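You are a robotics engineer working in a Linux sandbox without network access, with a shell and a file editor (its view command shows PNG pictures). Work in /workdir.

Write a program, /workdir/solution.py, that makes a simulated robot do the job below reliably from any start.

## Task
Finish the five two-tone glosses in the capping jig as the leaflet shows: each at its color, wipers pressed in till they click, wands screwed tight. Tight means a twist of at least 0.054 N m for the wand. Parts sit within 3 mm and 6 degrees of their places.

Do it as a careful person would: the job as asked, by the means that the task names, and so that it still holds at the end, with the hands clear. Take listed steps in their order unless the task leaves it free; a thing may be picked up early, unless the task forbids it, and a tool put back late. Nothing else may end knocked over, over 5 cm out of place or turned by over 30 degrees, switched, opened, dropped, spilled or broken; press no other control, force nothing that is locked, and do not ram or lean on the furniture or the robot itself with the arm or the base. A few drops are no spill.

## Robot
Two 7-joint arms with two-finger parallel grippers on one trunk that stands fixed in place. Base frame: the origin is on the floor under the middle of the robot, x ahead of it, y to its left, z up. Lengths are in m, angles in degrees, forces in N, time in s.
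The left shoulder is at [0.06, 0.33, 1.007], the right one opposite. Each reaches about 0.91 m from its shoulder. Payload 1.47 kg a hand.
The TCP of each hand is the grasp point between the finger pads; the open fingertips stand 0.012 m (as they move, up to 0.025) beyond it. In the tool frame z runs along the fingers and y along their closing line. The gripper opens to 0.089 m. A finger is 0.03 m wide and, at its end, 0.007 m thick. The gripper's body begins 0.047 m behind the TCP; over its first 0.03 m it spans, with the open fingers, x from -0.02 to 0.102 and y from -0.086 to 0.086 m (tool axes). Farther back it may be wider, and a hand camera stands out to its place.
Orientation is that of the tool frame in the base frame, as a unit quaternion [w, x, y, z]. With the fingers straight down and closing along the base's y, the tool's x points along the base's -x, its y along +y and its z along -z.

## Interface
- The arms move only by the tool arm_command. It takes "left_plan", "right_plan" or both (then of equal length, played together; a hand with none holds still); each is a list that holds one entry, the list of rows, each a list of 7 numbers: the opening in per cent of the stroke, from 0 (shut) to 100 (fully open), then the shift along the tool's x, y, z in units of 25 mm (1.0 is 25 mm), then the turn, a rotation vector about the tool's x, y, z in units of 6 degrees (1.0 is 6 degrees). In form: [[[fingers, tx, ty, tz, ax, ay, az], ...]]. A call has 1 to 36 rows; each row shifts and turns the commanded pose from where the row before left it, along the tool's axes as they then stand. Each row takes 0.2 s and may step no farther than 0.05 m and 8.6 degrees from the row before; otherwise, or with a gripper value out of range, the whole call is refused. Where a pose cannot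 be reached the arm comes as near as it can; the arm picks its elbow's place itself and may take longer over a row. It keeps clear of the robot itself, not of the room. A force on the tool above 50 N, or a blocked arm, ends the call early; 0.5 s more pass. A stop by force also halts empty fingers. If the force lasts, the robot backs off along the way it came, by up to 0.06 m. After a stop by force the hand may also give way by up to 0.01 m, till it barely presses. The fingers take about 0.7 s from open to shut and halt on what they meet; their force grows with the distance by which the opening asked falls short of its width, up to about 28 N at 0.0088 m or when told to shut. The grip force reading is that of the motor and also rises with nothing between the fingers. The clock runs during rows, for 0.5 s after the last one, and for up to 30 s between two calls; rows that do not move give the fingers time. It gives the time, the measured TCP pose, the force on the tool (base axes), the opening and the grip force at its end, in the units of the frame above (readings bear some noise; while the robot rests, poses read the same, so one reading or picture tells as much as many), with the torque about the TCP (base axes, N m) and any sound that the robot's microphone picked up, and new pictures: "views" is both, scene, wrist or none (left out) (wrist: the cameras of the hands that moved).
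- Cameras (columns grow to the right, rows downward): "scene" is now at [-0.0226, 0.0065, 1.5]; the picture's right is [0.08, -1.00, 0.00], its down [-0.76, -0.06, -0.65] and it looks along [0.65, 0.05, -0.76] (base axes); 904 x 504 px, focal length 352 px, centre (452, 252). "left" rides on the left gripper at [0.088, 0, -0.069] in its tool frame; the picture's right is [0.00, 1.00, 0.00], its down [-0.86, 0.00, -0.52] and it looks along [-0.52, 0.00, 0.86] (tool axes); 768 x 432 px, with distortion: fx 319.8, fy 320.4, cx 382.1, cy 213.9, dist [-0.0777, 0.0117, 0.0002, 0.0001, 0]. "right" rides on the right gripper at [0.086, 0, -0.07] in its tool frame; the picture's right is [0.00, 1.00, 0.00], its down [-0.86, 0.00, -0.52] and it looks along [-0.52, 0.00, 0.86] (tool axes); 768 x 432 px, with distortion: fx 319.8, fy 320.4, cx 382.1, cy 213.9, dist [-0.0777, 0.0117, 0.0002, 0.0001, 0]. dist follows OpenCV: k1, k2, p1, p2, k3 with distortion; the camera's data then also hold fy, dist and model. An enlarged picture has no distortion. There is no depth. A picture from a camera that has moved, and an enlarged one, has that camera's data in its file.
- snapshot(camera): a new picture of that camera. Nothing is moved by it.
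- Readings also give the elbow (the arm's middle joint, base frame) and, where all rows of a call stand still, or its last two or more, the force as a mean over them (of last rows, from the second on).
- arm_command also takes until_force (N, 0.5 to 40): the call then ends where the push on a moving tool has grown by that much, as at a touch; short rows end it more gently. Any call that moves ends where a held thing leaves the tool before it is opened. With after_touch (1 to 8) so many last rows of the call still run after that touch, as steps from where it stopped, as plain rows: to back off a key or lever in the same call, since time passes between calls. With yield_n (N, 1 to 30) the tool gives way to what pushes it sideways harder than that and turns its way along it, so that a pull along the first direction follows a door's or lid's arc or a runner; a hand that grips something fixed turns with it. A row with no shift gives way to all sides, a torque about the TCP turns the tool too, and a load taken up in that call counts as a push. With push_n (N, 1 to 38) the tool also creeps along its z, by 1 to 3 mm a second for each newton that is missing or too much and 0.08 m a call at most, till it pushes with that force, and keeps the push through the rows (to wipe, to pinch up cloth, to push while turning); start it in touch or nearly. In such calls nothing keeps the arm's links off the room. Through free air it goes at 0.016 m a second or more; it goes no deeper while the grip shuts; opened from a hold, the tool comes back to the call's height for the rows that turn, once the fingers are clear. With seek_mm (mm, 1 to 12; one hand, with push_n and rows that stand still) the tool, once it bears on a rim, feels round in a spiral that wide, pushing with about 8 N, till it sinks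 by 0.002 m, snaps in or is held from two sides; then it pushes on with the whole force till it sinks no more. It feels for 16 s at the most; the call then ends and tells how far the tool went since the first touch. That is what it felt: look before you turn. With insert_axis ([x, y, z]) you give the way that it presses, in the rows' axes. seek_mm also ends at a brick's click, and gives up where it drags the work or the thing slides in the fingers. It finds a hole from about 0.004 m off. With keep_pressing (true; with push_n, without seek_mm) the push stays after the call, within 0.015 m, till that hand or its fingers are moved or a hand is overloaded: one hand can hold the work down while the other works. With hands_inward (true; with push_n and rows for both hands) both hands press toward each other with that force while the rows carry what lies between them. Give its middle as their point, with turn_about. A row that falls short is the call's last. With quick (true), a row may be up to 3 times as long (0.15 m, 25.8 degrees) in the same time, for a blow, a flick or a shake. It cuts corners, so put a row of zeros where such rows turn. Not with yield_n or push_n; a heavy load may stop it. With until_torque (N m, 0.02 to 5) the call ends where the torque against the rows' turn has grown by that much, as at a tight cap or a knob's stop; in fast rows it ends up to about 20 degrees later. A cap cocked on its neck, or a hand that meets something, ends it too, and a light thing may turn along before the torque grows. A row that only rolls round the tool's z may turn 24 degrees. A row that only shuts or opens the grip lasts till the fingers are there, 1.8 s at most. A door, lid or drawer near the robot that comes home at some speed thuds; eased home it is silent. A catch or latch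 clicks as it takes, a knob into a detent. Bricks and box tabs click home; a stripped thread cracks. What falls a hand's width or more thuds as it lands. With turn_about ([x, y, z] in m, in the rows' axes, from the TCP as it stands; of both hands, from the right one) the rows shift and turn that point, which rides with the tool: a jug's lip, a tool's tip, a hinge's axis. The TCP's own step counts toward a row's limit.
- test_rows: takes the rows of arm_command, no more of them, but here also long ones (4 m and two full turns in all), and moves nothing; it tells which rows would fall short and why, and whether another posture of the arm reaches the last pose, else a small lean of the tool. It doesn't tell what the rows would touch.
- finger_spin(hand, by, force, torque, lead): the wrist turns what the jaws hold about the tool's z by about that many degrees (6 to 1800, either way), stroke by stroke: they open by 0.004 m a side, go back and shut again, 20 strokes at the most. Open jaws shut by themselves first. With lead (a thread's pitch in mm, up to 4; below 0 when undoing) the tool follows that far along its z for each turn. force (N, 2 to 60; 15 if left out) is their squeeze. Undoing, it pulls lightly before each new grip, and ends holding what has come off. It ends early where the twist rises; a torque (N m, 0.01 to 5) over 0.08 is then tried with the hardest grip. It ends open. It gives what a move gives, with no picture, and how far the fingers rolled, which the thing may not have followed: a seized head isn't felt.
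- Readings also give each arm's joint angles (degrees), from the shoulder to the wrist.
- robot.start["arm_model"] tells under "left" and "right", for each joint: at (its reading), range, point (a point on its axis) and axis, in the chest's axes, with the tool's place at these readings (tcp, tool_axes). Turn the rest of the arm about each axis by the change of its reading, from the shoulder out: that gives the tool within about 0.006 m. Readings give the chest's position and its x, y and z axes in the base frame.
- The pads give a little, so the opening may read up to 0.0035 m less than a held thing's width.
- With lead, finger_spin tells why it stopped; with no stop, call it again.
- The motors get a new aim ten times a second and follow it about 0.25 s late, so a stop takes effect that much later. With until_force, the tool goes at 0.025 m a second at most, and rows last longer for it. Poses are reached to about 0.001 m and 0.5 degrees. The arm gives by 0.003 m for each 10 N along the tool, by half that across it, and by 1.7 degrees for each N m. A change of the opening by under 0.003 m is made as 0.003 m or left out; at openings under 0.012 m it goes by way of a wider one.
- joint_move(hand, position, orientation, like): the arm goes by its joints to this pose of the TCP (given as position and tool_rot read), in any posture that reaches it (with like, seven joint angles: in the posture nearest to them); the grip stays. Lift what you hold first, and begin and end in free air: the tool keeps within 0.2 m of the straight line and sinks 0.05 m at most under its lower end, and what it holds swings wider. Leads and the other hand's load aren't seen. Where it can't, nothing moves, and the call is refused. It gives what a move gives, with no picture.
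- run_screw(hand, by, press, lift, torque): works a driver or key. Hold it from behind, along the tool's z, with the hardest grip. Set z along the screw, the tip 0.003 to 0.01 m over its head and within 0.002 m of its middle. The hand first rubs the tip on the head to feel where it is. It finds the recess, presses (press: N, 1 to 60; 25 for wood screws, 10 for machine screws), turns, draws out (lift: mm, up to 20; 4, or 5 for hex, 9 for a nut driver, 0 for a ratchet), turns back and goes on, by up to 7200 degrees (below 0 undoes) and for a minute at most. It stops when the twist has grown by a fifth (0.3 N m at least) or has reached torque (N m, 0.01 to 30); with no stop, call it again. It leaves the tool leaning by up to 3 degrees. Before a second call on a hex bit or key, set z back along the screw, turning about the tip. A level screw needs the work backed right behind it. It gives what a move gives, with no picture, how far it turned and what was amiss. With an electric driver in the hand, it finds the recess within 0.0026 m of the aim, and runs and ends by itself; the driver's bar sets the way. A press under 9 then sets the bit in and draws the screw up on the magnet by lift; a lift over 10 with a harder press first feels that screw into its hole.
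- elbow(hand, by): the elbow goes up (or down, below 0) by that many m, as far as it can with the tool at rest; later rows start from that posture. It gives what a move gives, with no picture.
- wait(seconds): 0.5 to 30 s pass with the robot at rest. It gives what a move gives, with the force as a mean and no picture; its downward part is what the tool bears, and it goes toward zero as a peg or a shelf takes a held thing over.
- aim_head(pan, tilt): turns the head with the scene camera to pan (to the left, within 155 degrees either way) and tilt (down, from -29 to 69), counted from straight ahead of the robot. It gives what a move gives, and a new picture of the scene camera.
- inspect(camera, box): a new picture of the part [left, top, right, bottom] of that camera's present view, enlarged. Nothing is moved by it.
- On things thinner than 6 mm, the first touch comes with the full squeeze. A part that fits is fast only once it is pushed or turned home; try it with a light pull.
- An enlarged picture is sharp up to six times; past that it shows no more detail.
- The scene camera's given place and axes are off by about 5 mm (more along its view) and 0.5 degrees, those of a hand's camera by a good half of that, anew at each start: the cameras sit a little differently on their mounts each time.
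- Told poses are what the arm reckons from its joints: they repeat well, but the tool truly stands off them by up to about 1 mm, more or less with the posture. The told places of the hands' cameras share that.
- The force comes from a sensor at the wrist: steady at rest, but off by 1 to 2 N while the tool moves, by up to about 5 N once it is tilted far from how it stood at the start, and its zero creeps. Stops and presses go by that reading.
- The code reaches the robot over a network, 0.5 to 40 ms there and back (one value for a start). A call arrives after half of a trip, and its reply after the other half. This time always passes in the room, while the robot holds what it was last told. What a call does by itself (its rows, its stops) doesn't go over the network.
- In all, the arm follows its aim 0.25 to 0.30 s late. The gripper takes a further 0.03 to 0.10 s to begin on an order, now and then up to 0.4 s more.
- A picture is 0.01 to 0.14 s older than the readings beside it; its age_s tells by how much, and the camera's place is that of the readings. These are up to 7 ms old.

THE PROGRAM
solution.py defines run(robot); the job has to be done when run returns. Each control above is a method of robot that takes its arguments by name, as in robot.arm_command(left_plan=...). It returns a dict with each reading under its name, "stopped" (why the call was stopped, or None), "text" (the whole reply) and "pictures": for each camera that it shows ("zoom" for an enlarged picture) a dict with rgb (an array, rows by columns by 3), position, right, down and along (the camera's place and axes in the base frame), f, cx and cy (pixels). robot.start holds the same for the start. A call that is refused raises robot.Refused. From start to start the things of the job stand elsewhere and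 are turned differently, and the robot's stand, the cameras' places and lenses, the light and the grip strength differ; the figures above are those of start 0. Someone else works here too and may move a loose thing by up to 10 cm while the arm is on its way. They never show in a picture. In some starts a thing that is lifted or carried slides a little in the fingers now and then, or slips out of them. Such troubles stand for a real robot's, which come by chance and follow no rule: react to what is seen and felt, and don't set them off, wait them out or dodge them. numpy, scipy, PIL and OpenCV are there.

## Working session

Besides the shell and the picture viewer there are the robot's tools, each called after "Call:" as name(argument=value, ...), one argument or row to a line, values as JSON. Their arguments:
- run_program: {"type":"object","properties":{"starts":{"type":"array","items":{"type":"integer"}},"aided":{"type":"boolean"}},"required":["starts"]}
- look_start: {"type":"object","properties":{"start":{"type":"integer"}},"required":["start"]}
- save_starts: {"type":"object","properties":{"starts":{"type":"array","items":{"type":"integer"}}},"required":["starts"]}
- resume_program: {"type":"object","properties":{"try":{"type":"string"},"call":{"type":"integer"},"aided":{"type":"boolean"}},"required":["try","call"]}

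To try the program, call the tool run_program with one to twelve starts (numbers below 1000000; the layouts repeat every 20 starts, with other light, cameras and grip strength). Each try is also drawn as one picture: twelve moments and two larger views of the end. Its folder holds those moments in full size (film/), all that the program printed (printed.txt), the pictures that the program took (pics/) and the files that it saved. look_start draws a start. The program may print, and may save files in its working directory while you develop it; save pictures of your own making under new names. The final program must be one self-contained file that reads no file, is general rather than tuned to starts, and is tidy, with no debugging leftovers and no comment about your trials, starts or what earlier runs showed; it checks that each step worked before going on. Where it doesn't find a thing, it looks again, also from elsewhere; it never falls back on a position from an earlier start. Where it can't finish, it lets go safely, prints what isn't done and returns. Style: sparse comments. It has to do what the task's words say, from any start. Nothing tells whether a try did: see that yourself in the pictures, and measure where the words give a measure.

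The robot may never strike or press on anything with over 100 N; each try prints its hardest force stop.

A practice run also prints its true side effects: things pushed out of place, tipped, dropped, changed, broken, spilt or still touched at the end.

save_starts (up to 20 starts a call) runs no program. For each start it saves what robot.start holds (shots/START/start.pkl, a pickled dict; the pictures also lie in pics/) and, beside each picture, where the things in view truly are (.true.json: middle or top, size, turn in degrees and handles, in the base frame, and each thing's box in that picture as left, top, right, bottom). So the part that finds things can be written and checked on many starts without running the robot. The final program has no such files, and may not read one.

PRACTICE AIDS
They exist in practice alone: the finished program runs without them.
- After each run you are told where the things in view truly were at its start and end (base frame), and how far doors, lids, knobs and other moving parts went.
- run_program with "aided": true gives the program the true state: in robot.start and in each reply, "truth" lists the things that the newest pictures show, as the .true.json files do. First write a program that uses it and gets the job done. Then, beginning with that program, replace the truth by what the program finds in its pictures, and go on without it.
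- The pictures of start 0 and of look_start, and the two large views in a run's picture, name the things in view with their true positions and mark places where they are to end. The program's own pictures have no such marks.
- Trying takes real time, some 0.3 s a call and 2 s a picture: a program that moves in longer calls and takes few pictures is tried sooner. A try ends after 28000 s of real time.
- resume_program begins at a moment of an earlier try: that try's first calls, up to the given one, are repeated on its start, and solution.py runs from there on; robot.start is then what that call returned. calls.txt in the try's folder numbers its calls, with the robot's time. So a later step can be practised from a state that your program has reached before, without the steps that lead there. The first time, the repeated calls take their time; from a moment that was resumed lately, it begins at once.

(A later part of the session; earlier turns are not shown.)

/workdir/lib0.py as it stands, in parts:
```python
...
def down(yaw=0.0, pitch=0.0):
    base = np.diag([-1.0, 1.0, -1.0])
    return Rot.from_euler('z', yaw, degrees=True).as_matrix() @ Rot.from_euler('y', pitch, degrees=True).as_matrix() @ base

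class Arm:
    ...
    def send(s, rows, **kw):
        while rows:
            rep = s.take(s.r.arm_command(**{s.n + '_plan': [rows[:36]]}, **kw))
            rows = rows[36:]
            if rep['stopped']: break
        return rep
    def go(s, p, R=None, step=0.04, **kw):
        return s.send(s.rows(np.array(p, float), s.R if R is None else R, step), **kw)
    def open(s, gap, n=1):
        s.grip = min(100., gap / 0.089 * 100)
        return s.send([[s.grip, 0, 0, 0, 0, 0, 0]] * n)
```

```bash
cd /workdir/runs/003_start7; ls . pics film; cat calls.txt; head -30 printed.txt; cat pics/001*.json | head -c 1500
```

```text
.:
calls.txt
film
film.png
pics
printed.txt
solution.py

film:
00_0s.png
01_0s.png
02_0s.png
03_5s.png
04_5s.png
05_5s.png
06_5s.png
07_5s.png
08_5s.png
09_7s.png
10_7s.png
11_7s.png

pics:
000_left.json
000_left.png
000_right.json
000_right.png
000_scene.json
000_scene.png
001_zoom.json
001_zoom.png
002_zoom.json
002_zoom.png
003_zoom.json
003_zoom.png
004_zoom.json
004_zoom.png
005_left.json
005_left.png
006_zoom.json
006_zoom.png
007_left.json
007_left.png
008_zoom.json
008_zoom.png
009_right.json
009_right.png
011_zoom.json
011_zoom.png
012_right.json
012_right.png
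013_zoom.json
013_zoom.png
1 0.1 s inspect
2 0.1 s inspect
3 0.1 s inspect
4 0.1 s inspect
5 1.7 s arm_command
6 1.7 s inspect
7 3.7 s arm_command
8 3.7 s inspect
9 5.5 s arm_command
10 5.5 s inspect
11 6.6 s arm_command
12 6.7 s inspect
{'position': array([-0.1287,  1.0816,  1.2391]), 'right': array([-0.8041, -0.5944,  0.    ]), 'down': array([-0.2229,  0.3016, -0.927 ]), 'along': array([ 0.5511, -0.7454, -0.375 ]), 'f': 1746.9, 'cx': 1160.3, 'cy': 297.1, 'age_s': 0.067, 'rgb': (504, 904, 3)}
{'position': array([-0.1287,  1.0816,  1.2391]), 'right': array([-0.8041, -0.5944,  0.    ]), 'down': array([-0.2229,  0.3016, -0.927 ]), 'along': array([ 0.5511, -0.7454, -0.375 ]), 'f': 2074.5, 'cx': 820.5, 'cy': 352.8, 'age_s': 0.097, 'rgb': (504, 904, 3)}
{'position': array([-0.1287,  1.0816,  1.2391]), 'right': array([-0.8041, -0.5944,  0.    ]), 'down': array([-0.2229,  0.3016, -0.927 ]), 'along': array([ 0.5511, -0.7454, -0.375 ]), 'f': 1907.6, 'cx': 1022.6, 'cy': -225.9, 'age_s': 0.051, 'rgb': (504, 904, 3)}
{'position': array([-0.1287,  1.0816,  1.2391]), 'right': array([-0.8041, -0.5944,  0.    ]), 'down': array([-0.2229,  0.3016, -0.927 ]), 'along': array([ 0.5511, -0.7454, -0.375 ]), 'f': 2212.8, 'cx': 744.3, 'cy': -60.5, 'age_s': 0.071, 'rgb': (504, 904, 3)}
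3.36 times; it has an f, cx and cy of its own
clock: 1.7
left_position: [0.5002, 0.2509, 0.93]
left_tool_rot: [0.0, 0.001, 1.0, 0.0]
left_force: [-0.1, -0.3, 0.2]
left_wrist_torque: [0.03, -0.01, 0.0]
left_finger_gap: 0.0888
left_gripper_force: 0.0
left_joint angles: [18.4, -1.9, -8.2, 125.4, -0.3, 56.5, -169.7]
left_elbow: [0.1031, 0.3241, 1.302]
right_position: [0.3703, -0.2776, 1.0921]
right_tool_rot: [0.0, 0.0, 1.0, 0.0]
right_force: [0.2, -0.1, 0.0]
right_wrist_torque: [0.01, 0.04, -0.01]
right_finger_gap: 0.0888
right_gripper_force: 0.1
right_joint angles: [72.6, -46.9, -39.0, 123.4, -27.5, 95.6, -139.4]
right_elbow: [0.036, -0.5169, 1.237]
left joints allow a turn about the tool's z of: [0.0, -340.0]
chest position: [-0.0001, 0.0001, 1.0069]
chest axes: [[1.0, 0.0, 0.0], [0.0, 1.0, 0.0], [0.0, 0.0, 1.0]]
clock: 3.7
left_position: [0.5254, -0.0001, 0.8996]
left_tool_rot: [0.0, 0.0, 1.0, 0.002]
left_force: [0.0, -0.1, -0.1]
left_wrist_torque: [0.03, -0.01, 0.0]
{"position": [-0.1287, 1.0816, 1.2391], "right": [-0.8041, -0.5944, 0.0], "down": [-0.2229, 0.3016, -0.927], "along": [0.5511, -0.7454, -0.375], "f": 1746.9, "cx": 1160.3, "cy": 297.1, "age_s": 0.067}
```

View /workdir/runs/003_start7/pics/001_zoom.png

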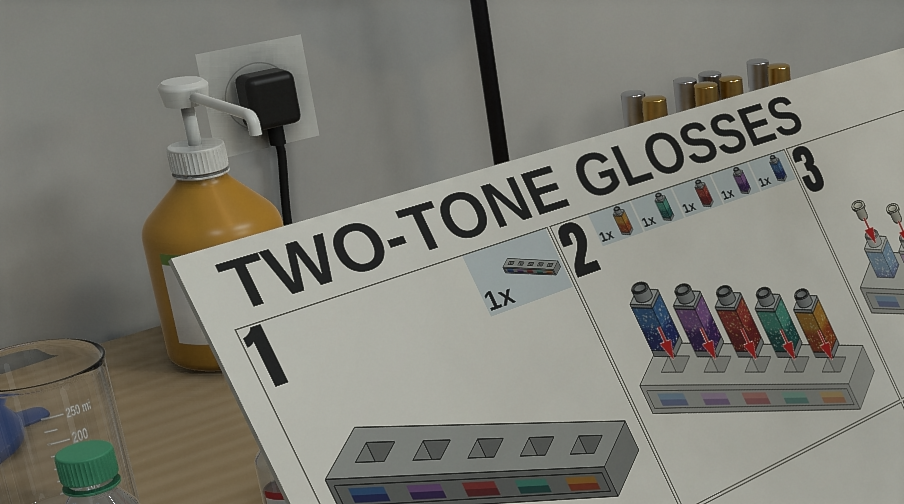

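View /workdir/runs/003_start7/pics/002_zoom.png

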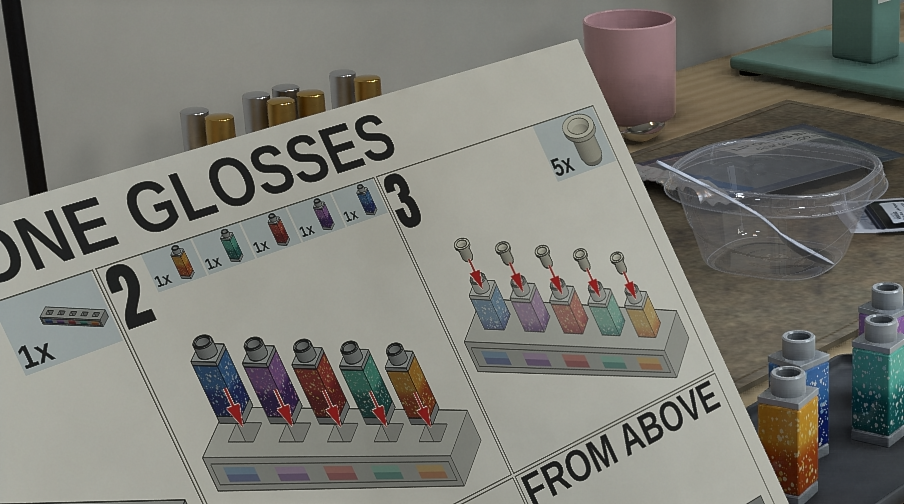

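View /workdir/runs/003_start7/pics/003_zoom.png

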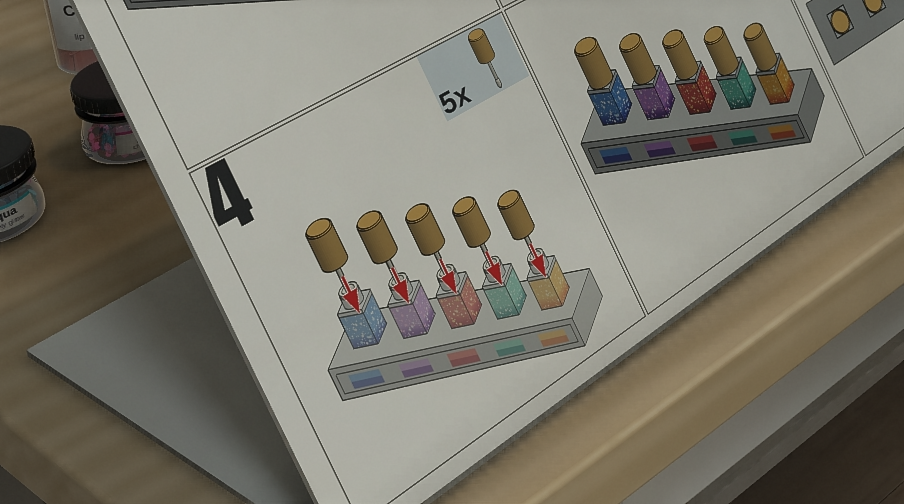

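View /workdir/runs/003_start7/pics/004_zoom.png

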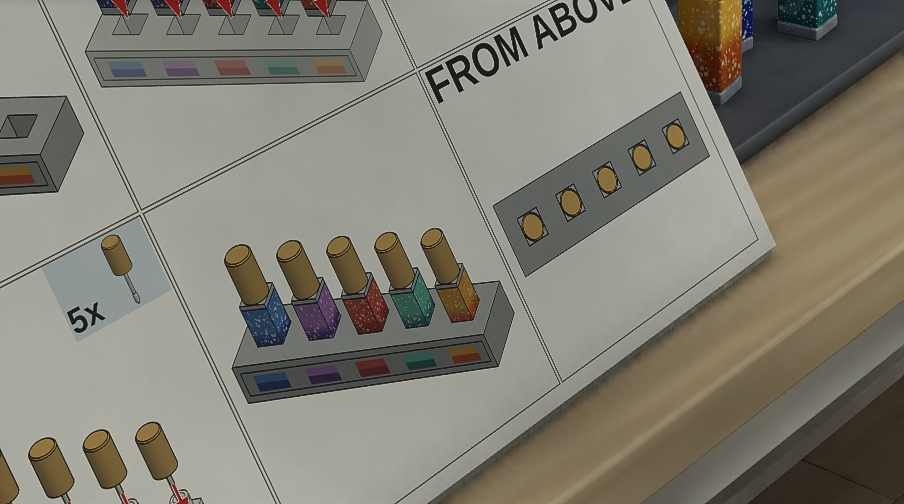

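View /workdir/runs/003_start7/pics/006_zoom.png

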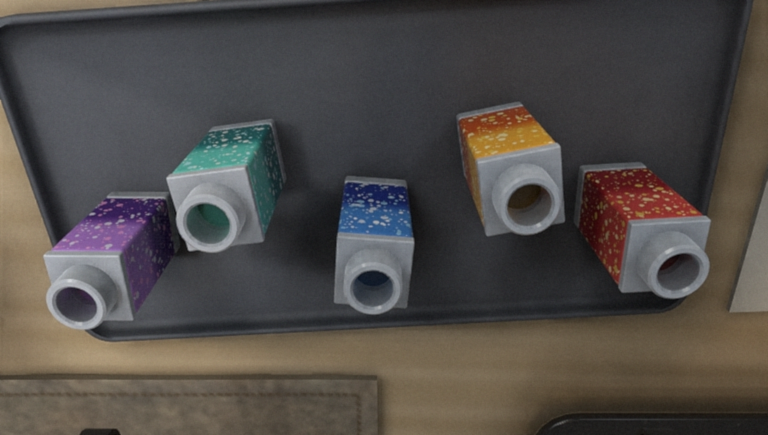

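View /workdir/runs/003_start7/pics/008_zoom.png

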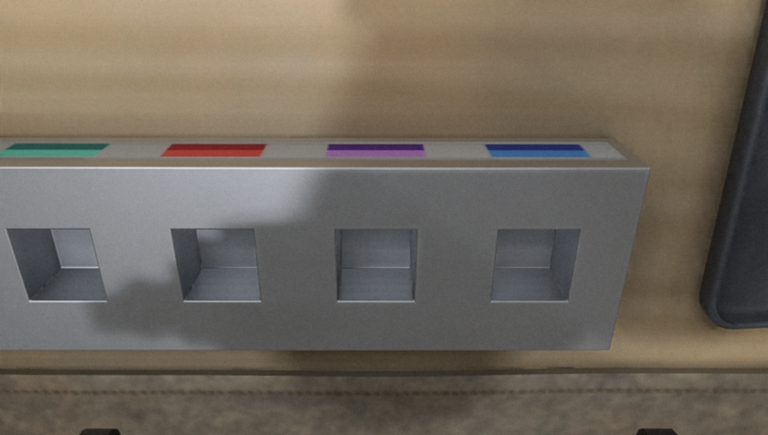

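View /workdir/runs/003_start7/pics/011_zoom.png

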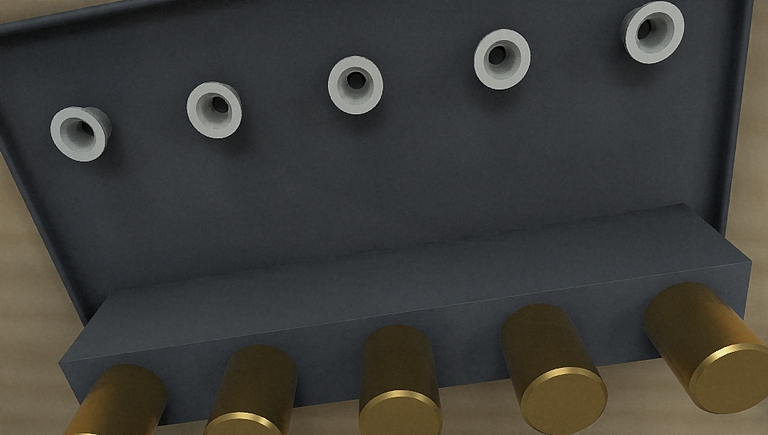

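View /workdir/runs/003_start7/pics/013_zoom.png

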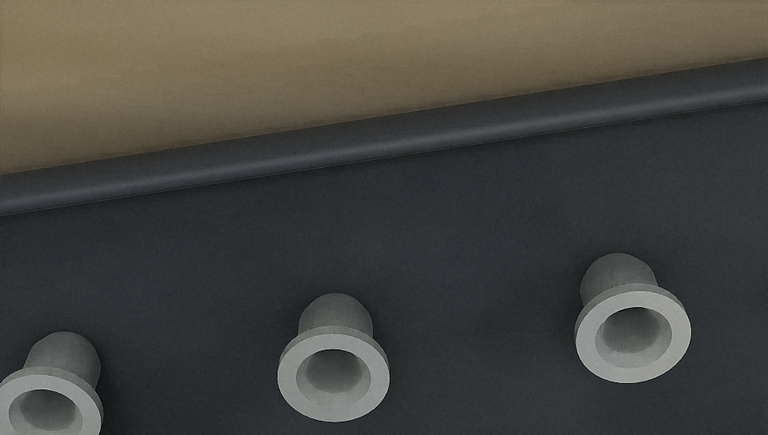

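View /workdir/runs/003_start7/film.png

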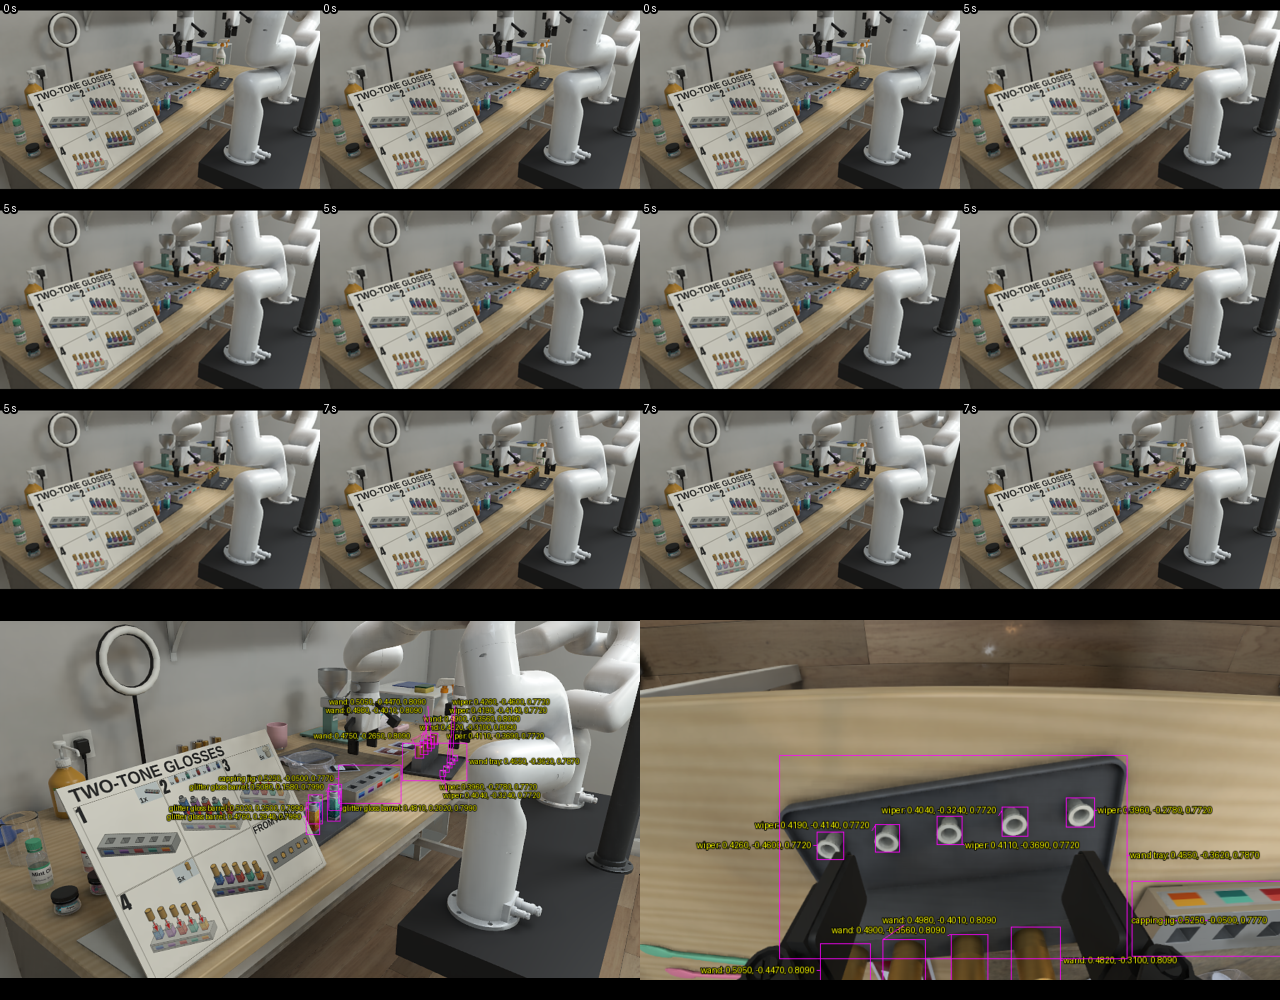

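```bash
cd /workdir; cat > tools.py <<'EOF'
import json, numpy as np, cv2
def load(path):
    d = json.load(open(path.replace('.png', '.json')))
    for k in ('position','right','down','along','dist'):
        if k in d: d[k] = np.array(d[k], float)
    d['rgb'] = cv2.imread(path)[:, :, ::-1].copy()
    return d
def back(d, uv, z):
    uv = np.atleast_2d(np.array(uv, float))
    if 'dist' in d:
        K = np.array([[d['f'],0,d['cx']],[0,d.get('fy',d['f']),d['cy']],[0,0,1]])
        n = cv2.undistortPoints(uv[:,None], K, d['dist'])[:,0]
    else:
        n = (uv - [d['cx'], d['cy']]) / d['f']
    r = n[:, :1]*d['right'] + n[:, 1:]*d['down'] + d['along']
    return d['position'] + r * ((z - d['position'][2]) / r[:, 2:])
EOF
python3 -c "
from tools import *
np.set_printoptions(precision=4,suppress=True)
d=load('runs/003_start7/pics/008_zoom.png')
print(back(d,[(7,228),(90,228),(171,228),(254,228),(335,229),(417,229),(498,229),(580,229),(338,301),(415,301),(648,168),(611,349)],0.794))
d=load('runs/003_start7/pics/006_zoom.png')
print(back(d,[(344,285),(402,285),(352,285),(394,285)],0.835))
d=load('runs/003_start7/pics/013_zoom.png')
print(back(d,[(278,376),(390,376),(296,376),(371,376)],0.78))
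d=load('runs/003_start7/pics/011_zoom.png')
print(back(d,[(521,402),(607,396)],0.85))
"
python3 -c "
import cv2,numpy as np
ims=[cv2.imread(f'shots/{s}/pics/000_left.png')[60:330] for s in range(20)]
for s,i in enumerate(ims): cv2.putText(i,str(s),(5,25),0,0.9,(0,0,255),2)
m=np.vstack([np.hstack(ims[i:i+3]+[ims[0]*0]*(3-len(ims[i:i+3]))) for i in range(0,20,3)])
cv2.imwrite('v/left.png',cv2.resize(m,None,fx=.85,fy=.85,interpolation=cv2.INTER_AREA))
"
```

```text
[[ 0.5125 -0.11    0.794 ]
 [ 0.5125 -0.0853  0.794 ]
 [ 0.5126 -0.0613  0.794 ]
 [ 0.5126 -0.0366  0.794 ]
 [ 0.513  -0.0125  0.794 ]
 [ 0.513   0.0119  0.794 ]
 [ 0.513   0.036   0.794 ]
 [ 0.5131  0.0605  0.794 ]
 [ 0.5376 -0.0124  0.794 ]
 [ 0.5376  0.012   0.794 ]
 [ 0.4945  0.0767  0.794 ]
 [ 0.556   0.0779  0.794 ]]
[[0.5014 0.2413 0.835 ]
 [0.5014 0.2584 0.835 ]
 [0.5014 0.2437 0.835 ]
 [0.5014 0.2561 0.835 ]]
[[ 0.4138 -0.3751  0.78  ]
 [ 0.4139 -0.3577  0.78  ]
 [ 0.4138 -0.3723  0.78  ]
 [ 0.4138 -0.3607  0.78  ]]
[[ 0.4844 -0.3195  0.85  ]
 [ 0.4822 -0.296   0.85  ]]
```

View /workdir/v/left.png

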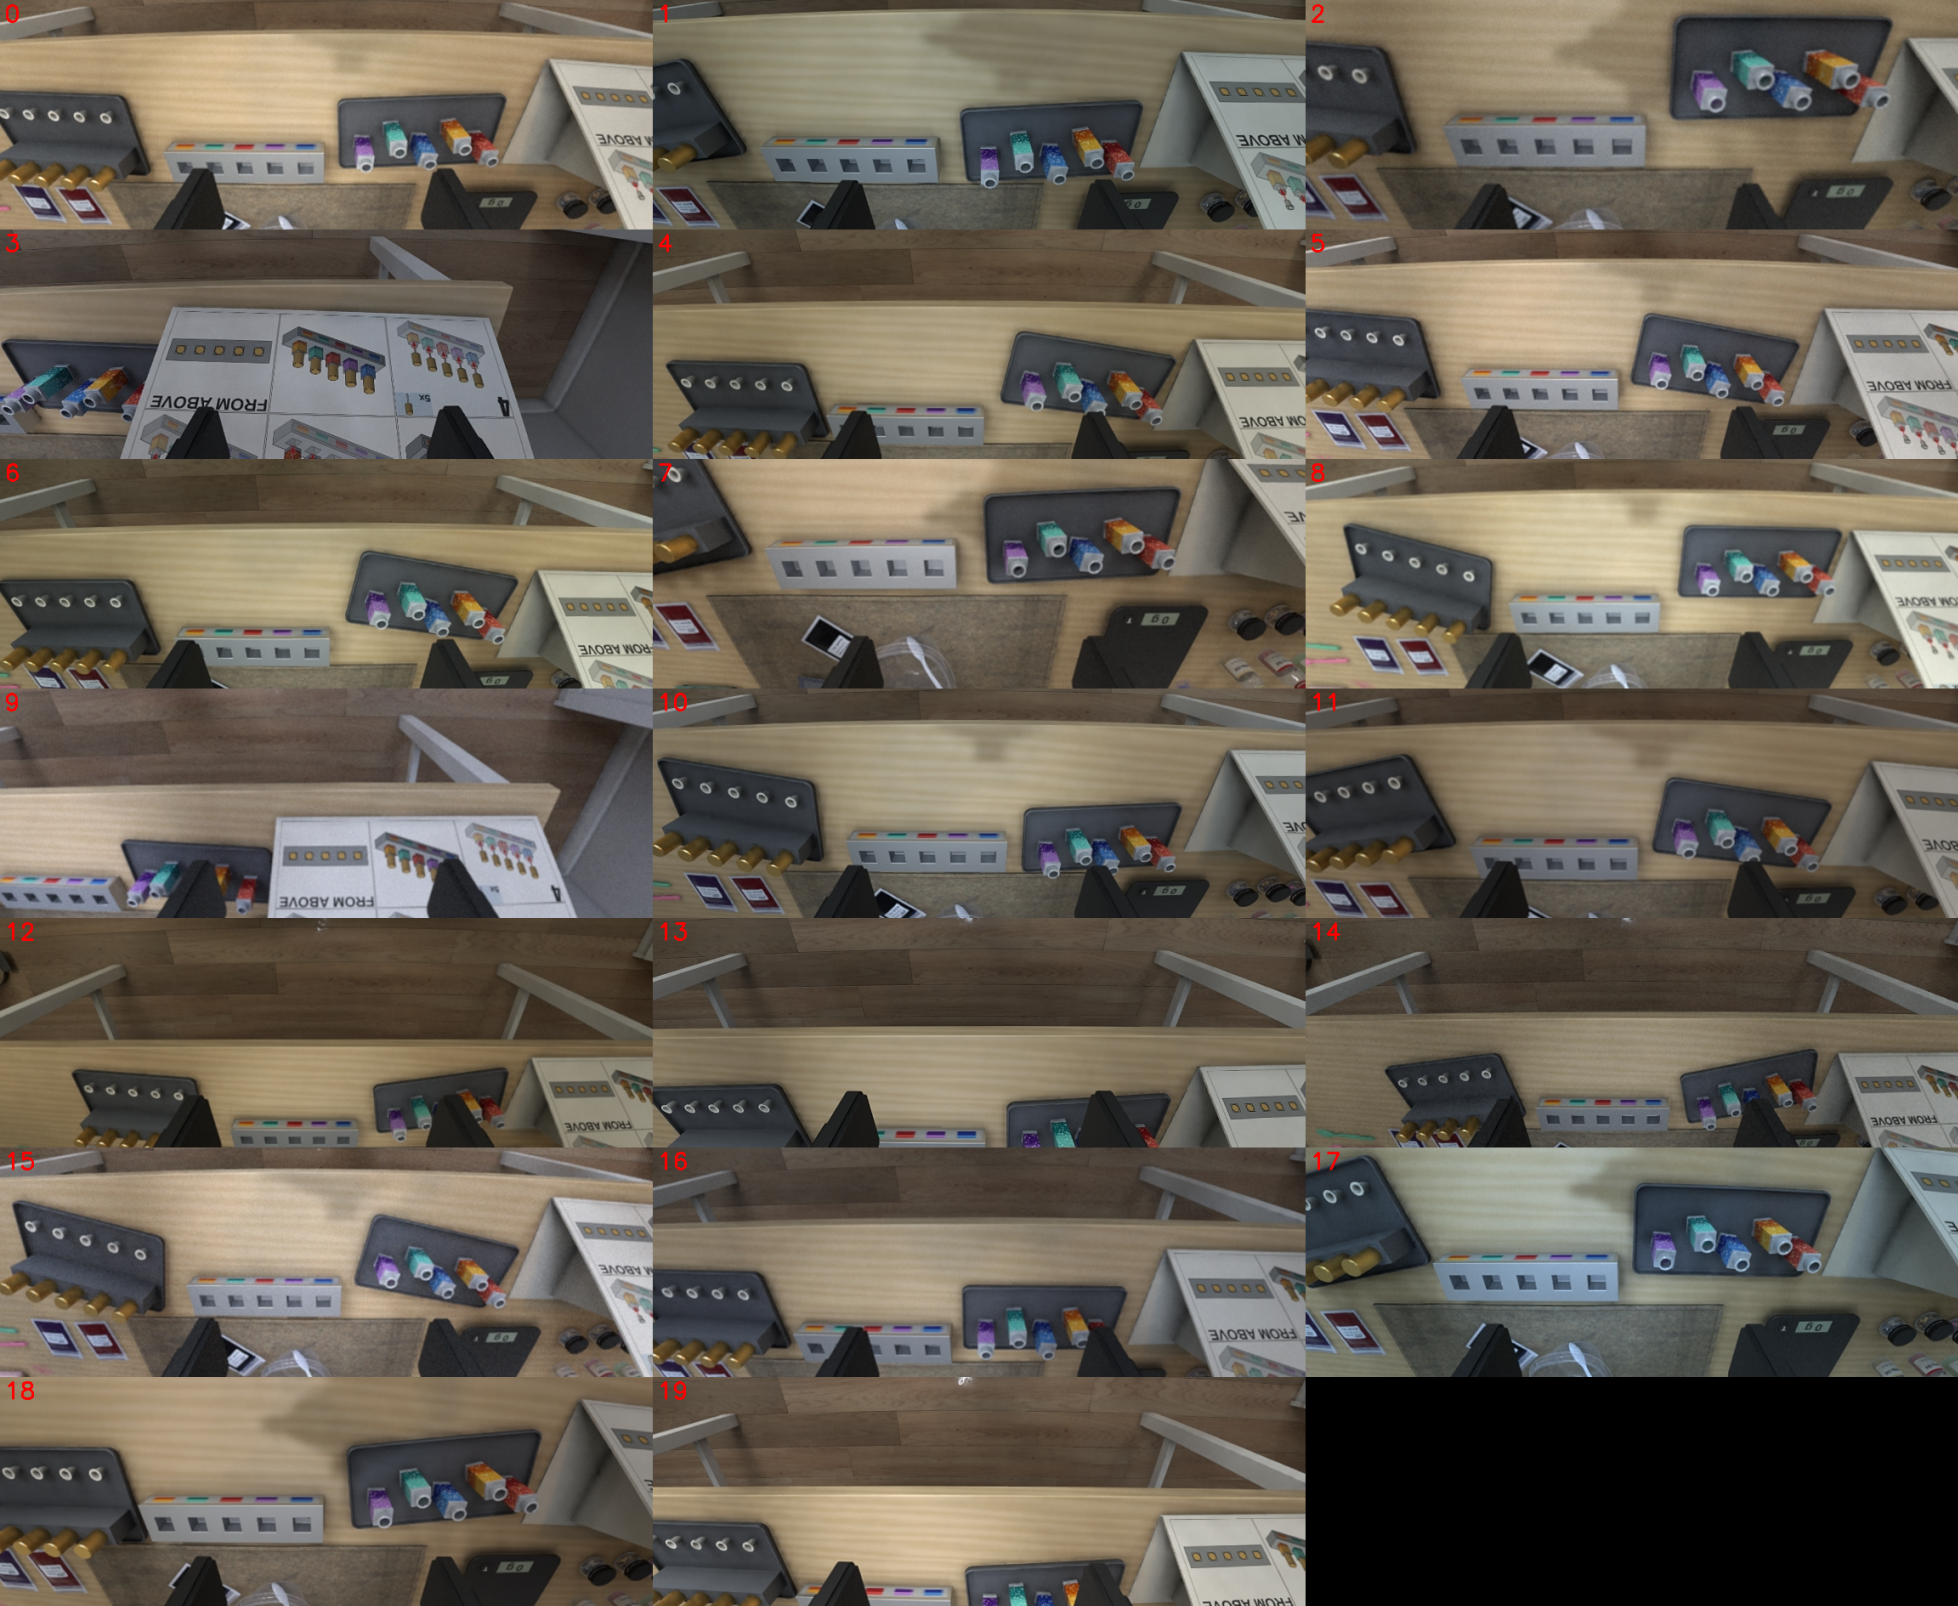

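```bash
cd /workdir; cat >> lib0.py <<'EOF'

def brief(a, tag):
    r = a.rep
    extra = [l for l in r['text'].split('\n') if not l.startswith(('clock','left_','right_','chest','head')) and 'joints allow' not in l]
    print(f"{tag}: t={r['clock']} p={a.p} gap={a.gap} gf={r[a.n+'_gripper_force']} F={a.F} T={r[a.n+'_wrist_torque']} stop={r['stopped']} {extra}")

def roll(a, deg):
    n = math.ceil(abs(deg) / 23.9)
    return a.send([[a.grip, 0, 0, 0, 0, 0, deg / n / 6]] * n)

def tr(rep, name=None):
    for t in rep.get('truth', []):
        if name is None or name in t['name']: print('    ', t['name'], t['centre'], t['yaw'], t['tilt'], t['foot_top_z'], {k:v for k,v in t.items() if k not in ('name','centre','yaw','tilt','foot_top_z','size','box')})
EOF
cat lib0.py > solution.py; cat >> solution.py <<'EOF'
def run(robot):
    L, R = Arm(robot, 'left'), Arm(robot, 'right')
    print(robot.start['truth'][:1] if isinstance(robot.start['truth'], list) else robot.start['truth'].keys())
    roll(L, -180); print(L.rep['text'])
    roll(R, 180); print(R.rep['text'])
    L.grip = 50
    r = L.go([0.502, 0.25, 0.90], down(176), views='wrist'); brief(L, 'above')
    r = L.go([0.502, 0.25, 0.823], down(176), views='wrist'); brief(L, 'down')
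    L.open(0.0); brief(L, 'grip')
    r = L.go([0.502, 0.25, 0.90], down(176), views='wrist'); brief(L, 'up'); tr(r, 'barrel')
    robot.inspect(camera='left', box=[234,200,534,400])
    r = L.go([0.525, 0.05, 0.90], down(180)); brief(L, 'over')
    r = L.go([0.525, 0.05, 0.858], down(180), views='wrist'); brief(L, 'over'); tr(r, 'barrel')
    robot.inspect(camera='left', box=[234,150,534,350])
    r = L.go([0.525, 0.05, 0.81], down(180), until_force=5, views='wrist'); brief(L, 'in'); tr(r, 'barrel')
    L.open(0.036); brief(L, 'open')
    r = L.go([0.525, 0.05, 0.90], down(180), views='wrist'); brief(L, 'up'); tr(r)
    r = L.go([0.45, 0.3, 1.0], down(180))
    R.grip = 35
    r = R.go([0.411, -0.369, 0.95], down(190, -15), views='wrist'); brief(R, 'above'); print(r['text'])
    r = R.go([0.411, -0.369, 0.84], down(190, -15), views='wrist'); brief(R, 'above'); print(r['text'])
EOF
python3 - <<'EOF'
exec(open('/workdir/lib0.py').read())
print(down(180,15).round(2)); print(down(180,-15).round(2))
EOF
```

```text
[[ 0.97 -0.    0.26]
 [-0.   -1.   -0.  ]
 [ 0.26  0.   -0.97]]
[[ 0.97 -0.   -0.26]
 [-0.   -1.    0.  ]
 [-0.26  0.   -0.97]]
```

```bash
cd /workdir; sed -i 's/190, -15/190, 15/' solution.py
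```

```text
(no output)
```

Call:
run_program(
  starts=[7],
  aided=true,
)

```text
start 7: the program ran to its end; ended at 21 s after 16 calls; force stops 0; side effects: none; picture: runs/004_start7/film.png
truly, at the start (base frame, m): glitter gloss barrel middle [0.502, 0.25, 0.799], turned -94.0 degrees; glitter gloss barrel middle [0.508, 0.158, 0.799], turned -90.0 degrees; glitter gloss barrel middle [0.497, 0.341, 0.799], turned -86.0 degrees; glitter gloss barrel middle [0.481, 0.202, 0.799], turned -82.0 degrees; glitter gloss barrel middle [0.476, 0.294, 0.799], turned -78.0 degrees; wiper middle [0.396, -0.278, 0.772], turned -80.0 degrees; wand middle [0.475, -0.265, 0.809], turned -80.0 degrees; wiper middle [0.404, -0.324, 0.772], turned -80.0 degrees; wand middle [0.482, -0.31, 0.809], turned -80.0 degrees; wiper middle [0.411, -0.369, 0.772], turned -80.0 degrees; wand middle [0.49, -0.356, 0.809], turned -80.0 degrees; wiper middle [0.419, -0.414, 0.772], turned -80.0 degrees; wand middle [0.498, -0.401, 0.809], turned -80.0 degrees; wiper middle [0.426, -0.46, 0.772], turned -80.0 degrees; wand middle [0.505, -0.447, 0.809], turned -80.0 degrees; filled tube tray middle [0.49, 0.249, 0.766], turned -86.0 degrees
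truly, at the end (base frame, m): glitter gloss barrel middle [0.525, 0.05, 0.805], turned -90.0 degrees; glitter gloss barrel middle [0.508, 0.158, 0.799], turned -90.0 degrees; glitter gloss barrel middle [0.497, 0.341, 0.799], turned -86.0 degrees; glitter gloss barrel middle [0.481, 0.202, 0.799], turned -83.0 degrees; glitter gloss barrel middle [0.476, 0.294, 0.799], turned -78.0 degrees; wiper middle [0.396, -0.278, 0.772], turned -80.0 degrees; wand middle [0.475, -0.265, 0.809], turned -80.0 degrees; wiper middle [0.404, -0.324, 0.772], turned -80.0 degrees; wand middle [0.482, -0.31, 0.809], turned -80.0 degrees; wiper middle [0.411, -0.369, 0.772], turned -80.0 degrees; wand middle [0.49, -0.356, 0.809], turned -80.0 degrees; wiper middle [0.419, -0.414, 0.772], turned -80.0 degrees; wand middle [0.498, -0.401, 0.809], turned -80.0 degrees; wiper middle [0.426, -0.46, 0.772], turned -80.0 degrees; wand middle [0.505, -0.447, 0.809], turned -80.0 degrees; wand tray middle [0.455, -0.362, 0.787], turned -80.0 degrees
[0.476, 0.294, 0.799] -78.0 0 [0.764, 0.835] {}
     wiper [0.396, -0.278, 0.772] -80.0 0 [0.764, 0.78] {}
     wand [0.475, -0.265, 0.809] -80.0 0 [0.767, 0.85] {}
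     wiper [0.404, -0.324, 0.772] -80.0 0 [0.764, 0.78] {}
     wand [0.482, -0.31, 0.809] -80.0 0 [0.767, 0.85] {}
     wiper [0.411, -0.369, 0.772] -80.0 0 [0.764, 0.78] {}
     wand [0.49, -0.356, 0.809] -80.0 0 [0.767, 0.85] {}
     wiper [0.419, -0.414, 0.772] -80.0 0 [0.764, 0.78] {}
     wand [0.498, -0.401, 0.809] -80.0 0 [0.767, 0.85] {}
     wiper [0.426, -0.46, 0.772] -80.0 0 [0.764, 0.78] {}
     wand [0.505, -0.447, 0.809] -80.0 0 [0.767, 0.85] {}
     capping jig [0.525, -0.05, 0.777] -90.0 0 [0.76, 0.794] {}
above: t=20.2 p=[ 0.4109 -0.3685  0.9498] gap=0.0308 gf=0.0 F=[-0.2  0.  -0.5] T=[-0.02, -0.01, -0.02] stop=None []
clock: 20.2
left_position: [0.4501, 0.2995, 0.9998]
left_tool_rot: [-0.002, 1.0, 0.0, 0.0]
left_force: [0.0, 0.1, 0.0]
left_wrist_torque: [-0.02, 0.0, 0.0]
left_finger_gap: 0.0364
left_gripper_force: 0.1
left_joint angles: [8.1, -16.2, -3.2, 128.2, -1.2, 68.0, 5.5]
left_elbow: [0.029, 0.337, 1.3031]
right_position: [0.4109, -0.3685, 0.9498]
right_tool_rot: [-0.012, 0.988, 0.09, 0.126]
right_force: [-0.2, 0.0, -0.5]
right_wrist_torque: [-0.02, -0.01, -0.02]
right_finger_gap: 0.0308
right_gripper_force: 0.0
right_joint angles: [20.5, -36.4, -27.9, 153.2, -17.0, 46.7, -4.8]
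right_elbow: [-0.0589, -0.4011, 1.2698]
right joints allow a turn about the tool's z of: [240.0, -210.0]
chest position: [-0.0002, 0.0001, 1.0069]
chest axes: [[1.0, 0.0, 0.0], [0.0, 1.0, 0.0], [0.0, 0.0, 1.0]]
above: t=21.4 p=[ 0.4123 -0.3688  0.8406] gap=0.0308 gf=0.1 F=[-0.1  0.2 -0.2] T=[-0.03, 0.0, -0.03] stop=None []
clock: 21.4
left_position: [0.4501, 0.2994, 0.9998]
left_tool_rot: [-0.002, 1.0, 0.0, 0.0]
left_force: [0.1, -0.1, 0.0]
left_wrist_torque: [0.01, 0.01, 0.0]
left_finger_gap: 0.0364
left_gripper_force: 0.0
left_joint angles: [8.1, -16.2, -3.2, 128.2, -1.2, 68.0, 5.5]
left_elbow: [0.029, 0.337, 1.3031]
right_position: [0.4123, -0.3688, 0.8406]
right_tool_rot: [-0.012, 0.987, 0.086, 0.133]
right_force: [-0.1, 0.2, -0.2]
right_wrist_torque: [-0.03, 0.0, -0.03]
right_finger_gap: 0.0308
right_gripper_force: 0.1
right_joint angles: [24.1, -20.1, -37.2, 162.9, -18.3, 20.0, -6.3]
right_elbow: [0.017, -0.3841, 1.2958]
right joints allow a turn about the tool's z of: [240.0, -200.0]
chest position: [-0.0001, 0.0001, 1.0069]
chest axes: [[1.0, 0.0, 0.0], [0.0, 1.0, 0.0], [0.0, 0.0, 1.0]]
```

```bash
cd /workdir/runs/004_start7; grep -v '^     w' printed.txt | sed -n 35,75p; ls pics; cat > /workdir/mont.py <<'EOF'
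import sys, cv2, numpy as np, glob, os
def mont(files, out, cols=2, scale=1.0):
    ims=[]
    for f in files:
        im=cv2.imread(f); im=cv2.resize(im,(int(768*scale),int(432*scale)),interpolation=cv2.INTER_AREA)
        cv2.putText(im,os.path.basename(f)[:-4],(5,18),0,0.55,(0,255,255),1); ims.append(im)
    while len(ims)%cols: ims.append(ims[0]*0)
    cv2.imwrite(out,np.vstack([np.hstack(ims[i:i+cols]) for i in range(0,len(ims),cols)]))
if __name__=='__main__':
    mont(sys.argv[4:],sys.argv[1],int(sys.argv[2]),float(sys.argv[3]))
EOF
python3 /workdir/mont.py /workdir/v/a.png 2 1 $(ls pics/*.png | grep -v 000_)
```

```text
right_finger_gap: 0.0888
right_gripper_force: 0.1
right_joint angles: [25.5, -32.3, -11.3, 125.1, -6.1, 86.7, 16.7]
right_elbow: [-0.037, -0.388, 1.282]
right joints allow a turn about the tool's z of: [250.0, -270.0]
chest position: [-0.0001, 0.0001, 1.0069]
chest axes: [[1.0, 0.0, 0.0], [0.0, 1.0, 0.0], [0.0, 0.0, 1.0]]
above: t=6.1 p=[0.5037 0.2503 0.8997] gap=0.0444 gf=0.0 F=[0.5 0.2 0. ] T=[-0.02, 0.04, 0.01] stop=None []
down: t=7.0 p=[0.5017 0.2504 0.8239] gap=0.044 gf=0.1 F=[0.  0.4 0.4] T=[-0.05, -0.01, 0.01] stop=None []
grip: t=8.2 p=[0.5016 0.2503 0.8235] gap=0.0239 gf=27.8 F=[0.1 0.1 0.4] T=[0.01, 0.03, 0.01] stop=None []
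up: t=9.1 p=[0.502  0.2504 0.9001] gap=0.0239 gf=28.0 F=[ 0.2 -0.1 -0.5] T=[0.02, 0.02, 0.0] stop=None []
     glitter gloss barrel [0.502, 0.251, 0.876] -94.0 1 [0.841, 0.912] {}
     glitter gloss barrel [0.508, 0.158, 0.799] -90.0 0 [0.764, 0.835] {}
     glitter gloss barrel [0.497, 0.341, 0.799] -86.0 0 [0.764, 0.835] {}
     glitter gloss barrel [0.481, 0.202, 0.799] -83.0 0 [0.764, 0.835] {}
     glitter gloss barrel [0.476, 0.294, 0.799] -78.0 0 [0.764, 0.835] {}
over: t=10.9 p=[0.5255 0.0502 0.8997] gap=0.0239 gf=28.0 F=[ 0.1 -0.3 -0.5] T=[0.03, 0.0, 0.0] stop=None []
over: t=11.8 p=[0.5251 0.0488 0.8592] gap=0.0239 gf=27.2 F=[ 0.3 -0.4 -0.3] T=[0.06, 0.03, 0.0] stop=None []
     glitter gloss barrel [0.526, 0.049, 0.835] -90.0 1 [0.799, 0.871] {}
     glitter gloss barrel [0.508, 0.158, 0.799] -90.0 0 [0.764, 0.835] {}
     glitter gloss barrel [0.497, 0.341, 0.799] -86.0 0 [0.764, 0.835] {}
     glitter gloss barrel [0.481, 0.202, 0.799] -83.0 0 [0.764, 0.835] {}
     glitter gloss barrel [0.476, 0.294, 0.799] -78.0 0 [0.764, 0.835] {}
in: t=13.9 p=[0.5247 0.0499 0.8299] gap=0.0239 gf=27.7 F=[-0.6  0.   0.6] T=[0.01, 0.06, 0.0] stop=stopped in row 2 (left hand): the force on the tool changed by as much as was asked; the commanded pose now lies on the row's line, as far along as the tool got ["stopped in row 2 (left hand): the force on the tool changed by as much as was asked; the commanded pose now lies on the row's line, as far along as the tool got"]
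     glitter gloss barrel [0.525, 0.05, 0.806] -90.0 1 [0.77, 0.841] {}
     glitter gloss barrel [0.508, 0.158, 0.799] -90.0 0 [0.764, 0.835] {}
     glitter gloss barrel [0.497, 0.341, 0.799] -86.0 0 [0.764, 0.835] {}
     glitter gloss barrel [0.481, 0.202, 0.799] -83.0 0 [0.764, 0.835] {}
     glitter gloss barrel [0.476, 0.294, 0.799] -78.0 0 [0.764, 0.835] {}
open: t=14.8 p=[0.5247 0.05   0.8298] gap=0.0364 gf=0.0 F=[ 0.   0.1 -0.1] T=[-0.02, 0.0, 0.0] stop=None []
up: t=15.9 p=[0.5248 0.0499 0.8996] gap=0.0364 gf=0.0 F=[-0.2  0.2 -0.1] T=[-0.02, -0.03, -0.01] stop=None []
     glitter gloss barrel [0.525, 0.05, 0.805] -90.0 0 [0.77, 0.841] {}
     glitter gloss barrel [0.508, 0.158, 0.799] -90.0 0 [0.764, 0.835] {}
     glitter gloss barrel [0.497, 0.341, 0.799] -86.0 0 [0.764, 0.835] {}
     glitter gloss barrel [0.481, 0.202, 0.799] -83.0 0 [0.764, 0.835] {}
     glitter gloss barrel [0.476, 0.294, 0.799] -78.0 0 [0.764, 0.835] {}
     capping jig [0.525, -0.05, 0.777] -90.0 0 [0.76, 0.794] {}
above: t=20.2 p=[ 0.4109 -0.3685  0.9498] gap=0.0308 gf=0.0 F=[-0.2  0.  -0.5] T=[-0.02, -0.01, -0.02] stop=None []
clock: 20.2
left_position: [0.4501, 0.2995, 0.9998]
left_tool_rot: [-0.002, 1.0, 0.0, 0.0]
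000_left.json
000_left.png
000_right.json
000_right.png
000_scene.json
000_scene.png
003_left.json
003_left.png
005_left.json
005_left.png
007_left.json
007_left.png
008_zoom.json
008_zoom.png
010_left.json
010_left.png
012_zoom.json
012_zoom.png
013_left.json
013_left.png
015_left.json
015_left.png
018_right.json
018_right.png
019_right.json
019_right.png
```

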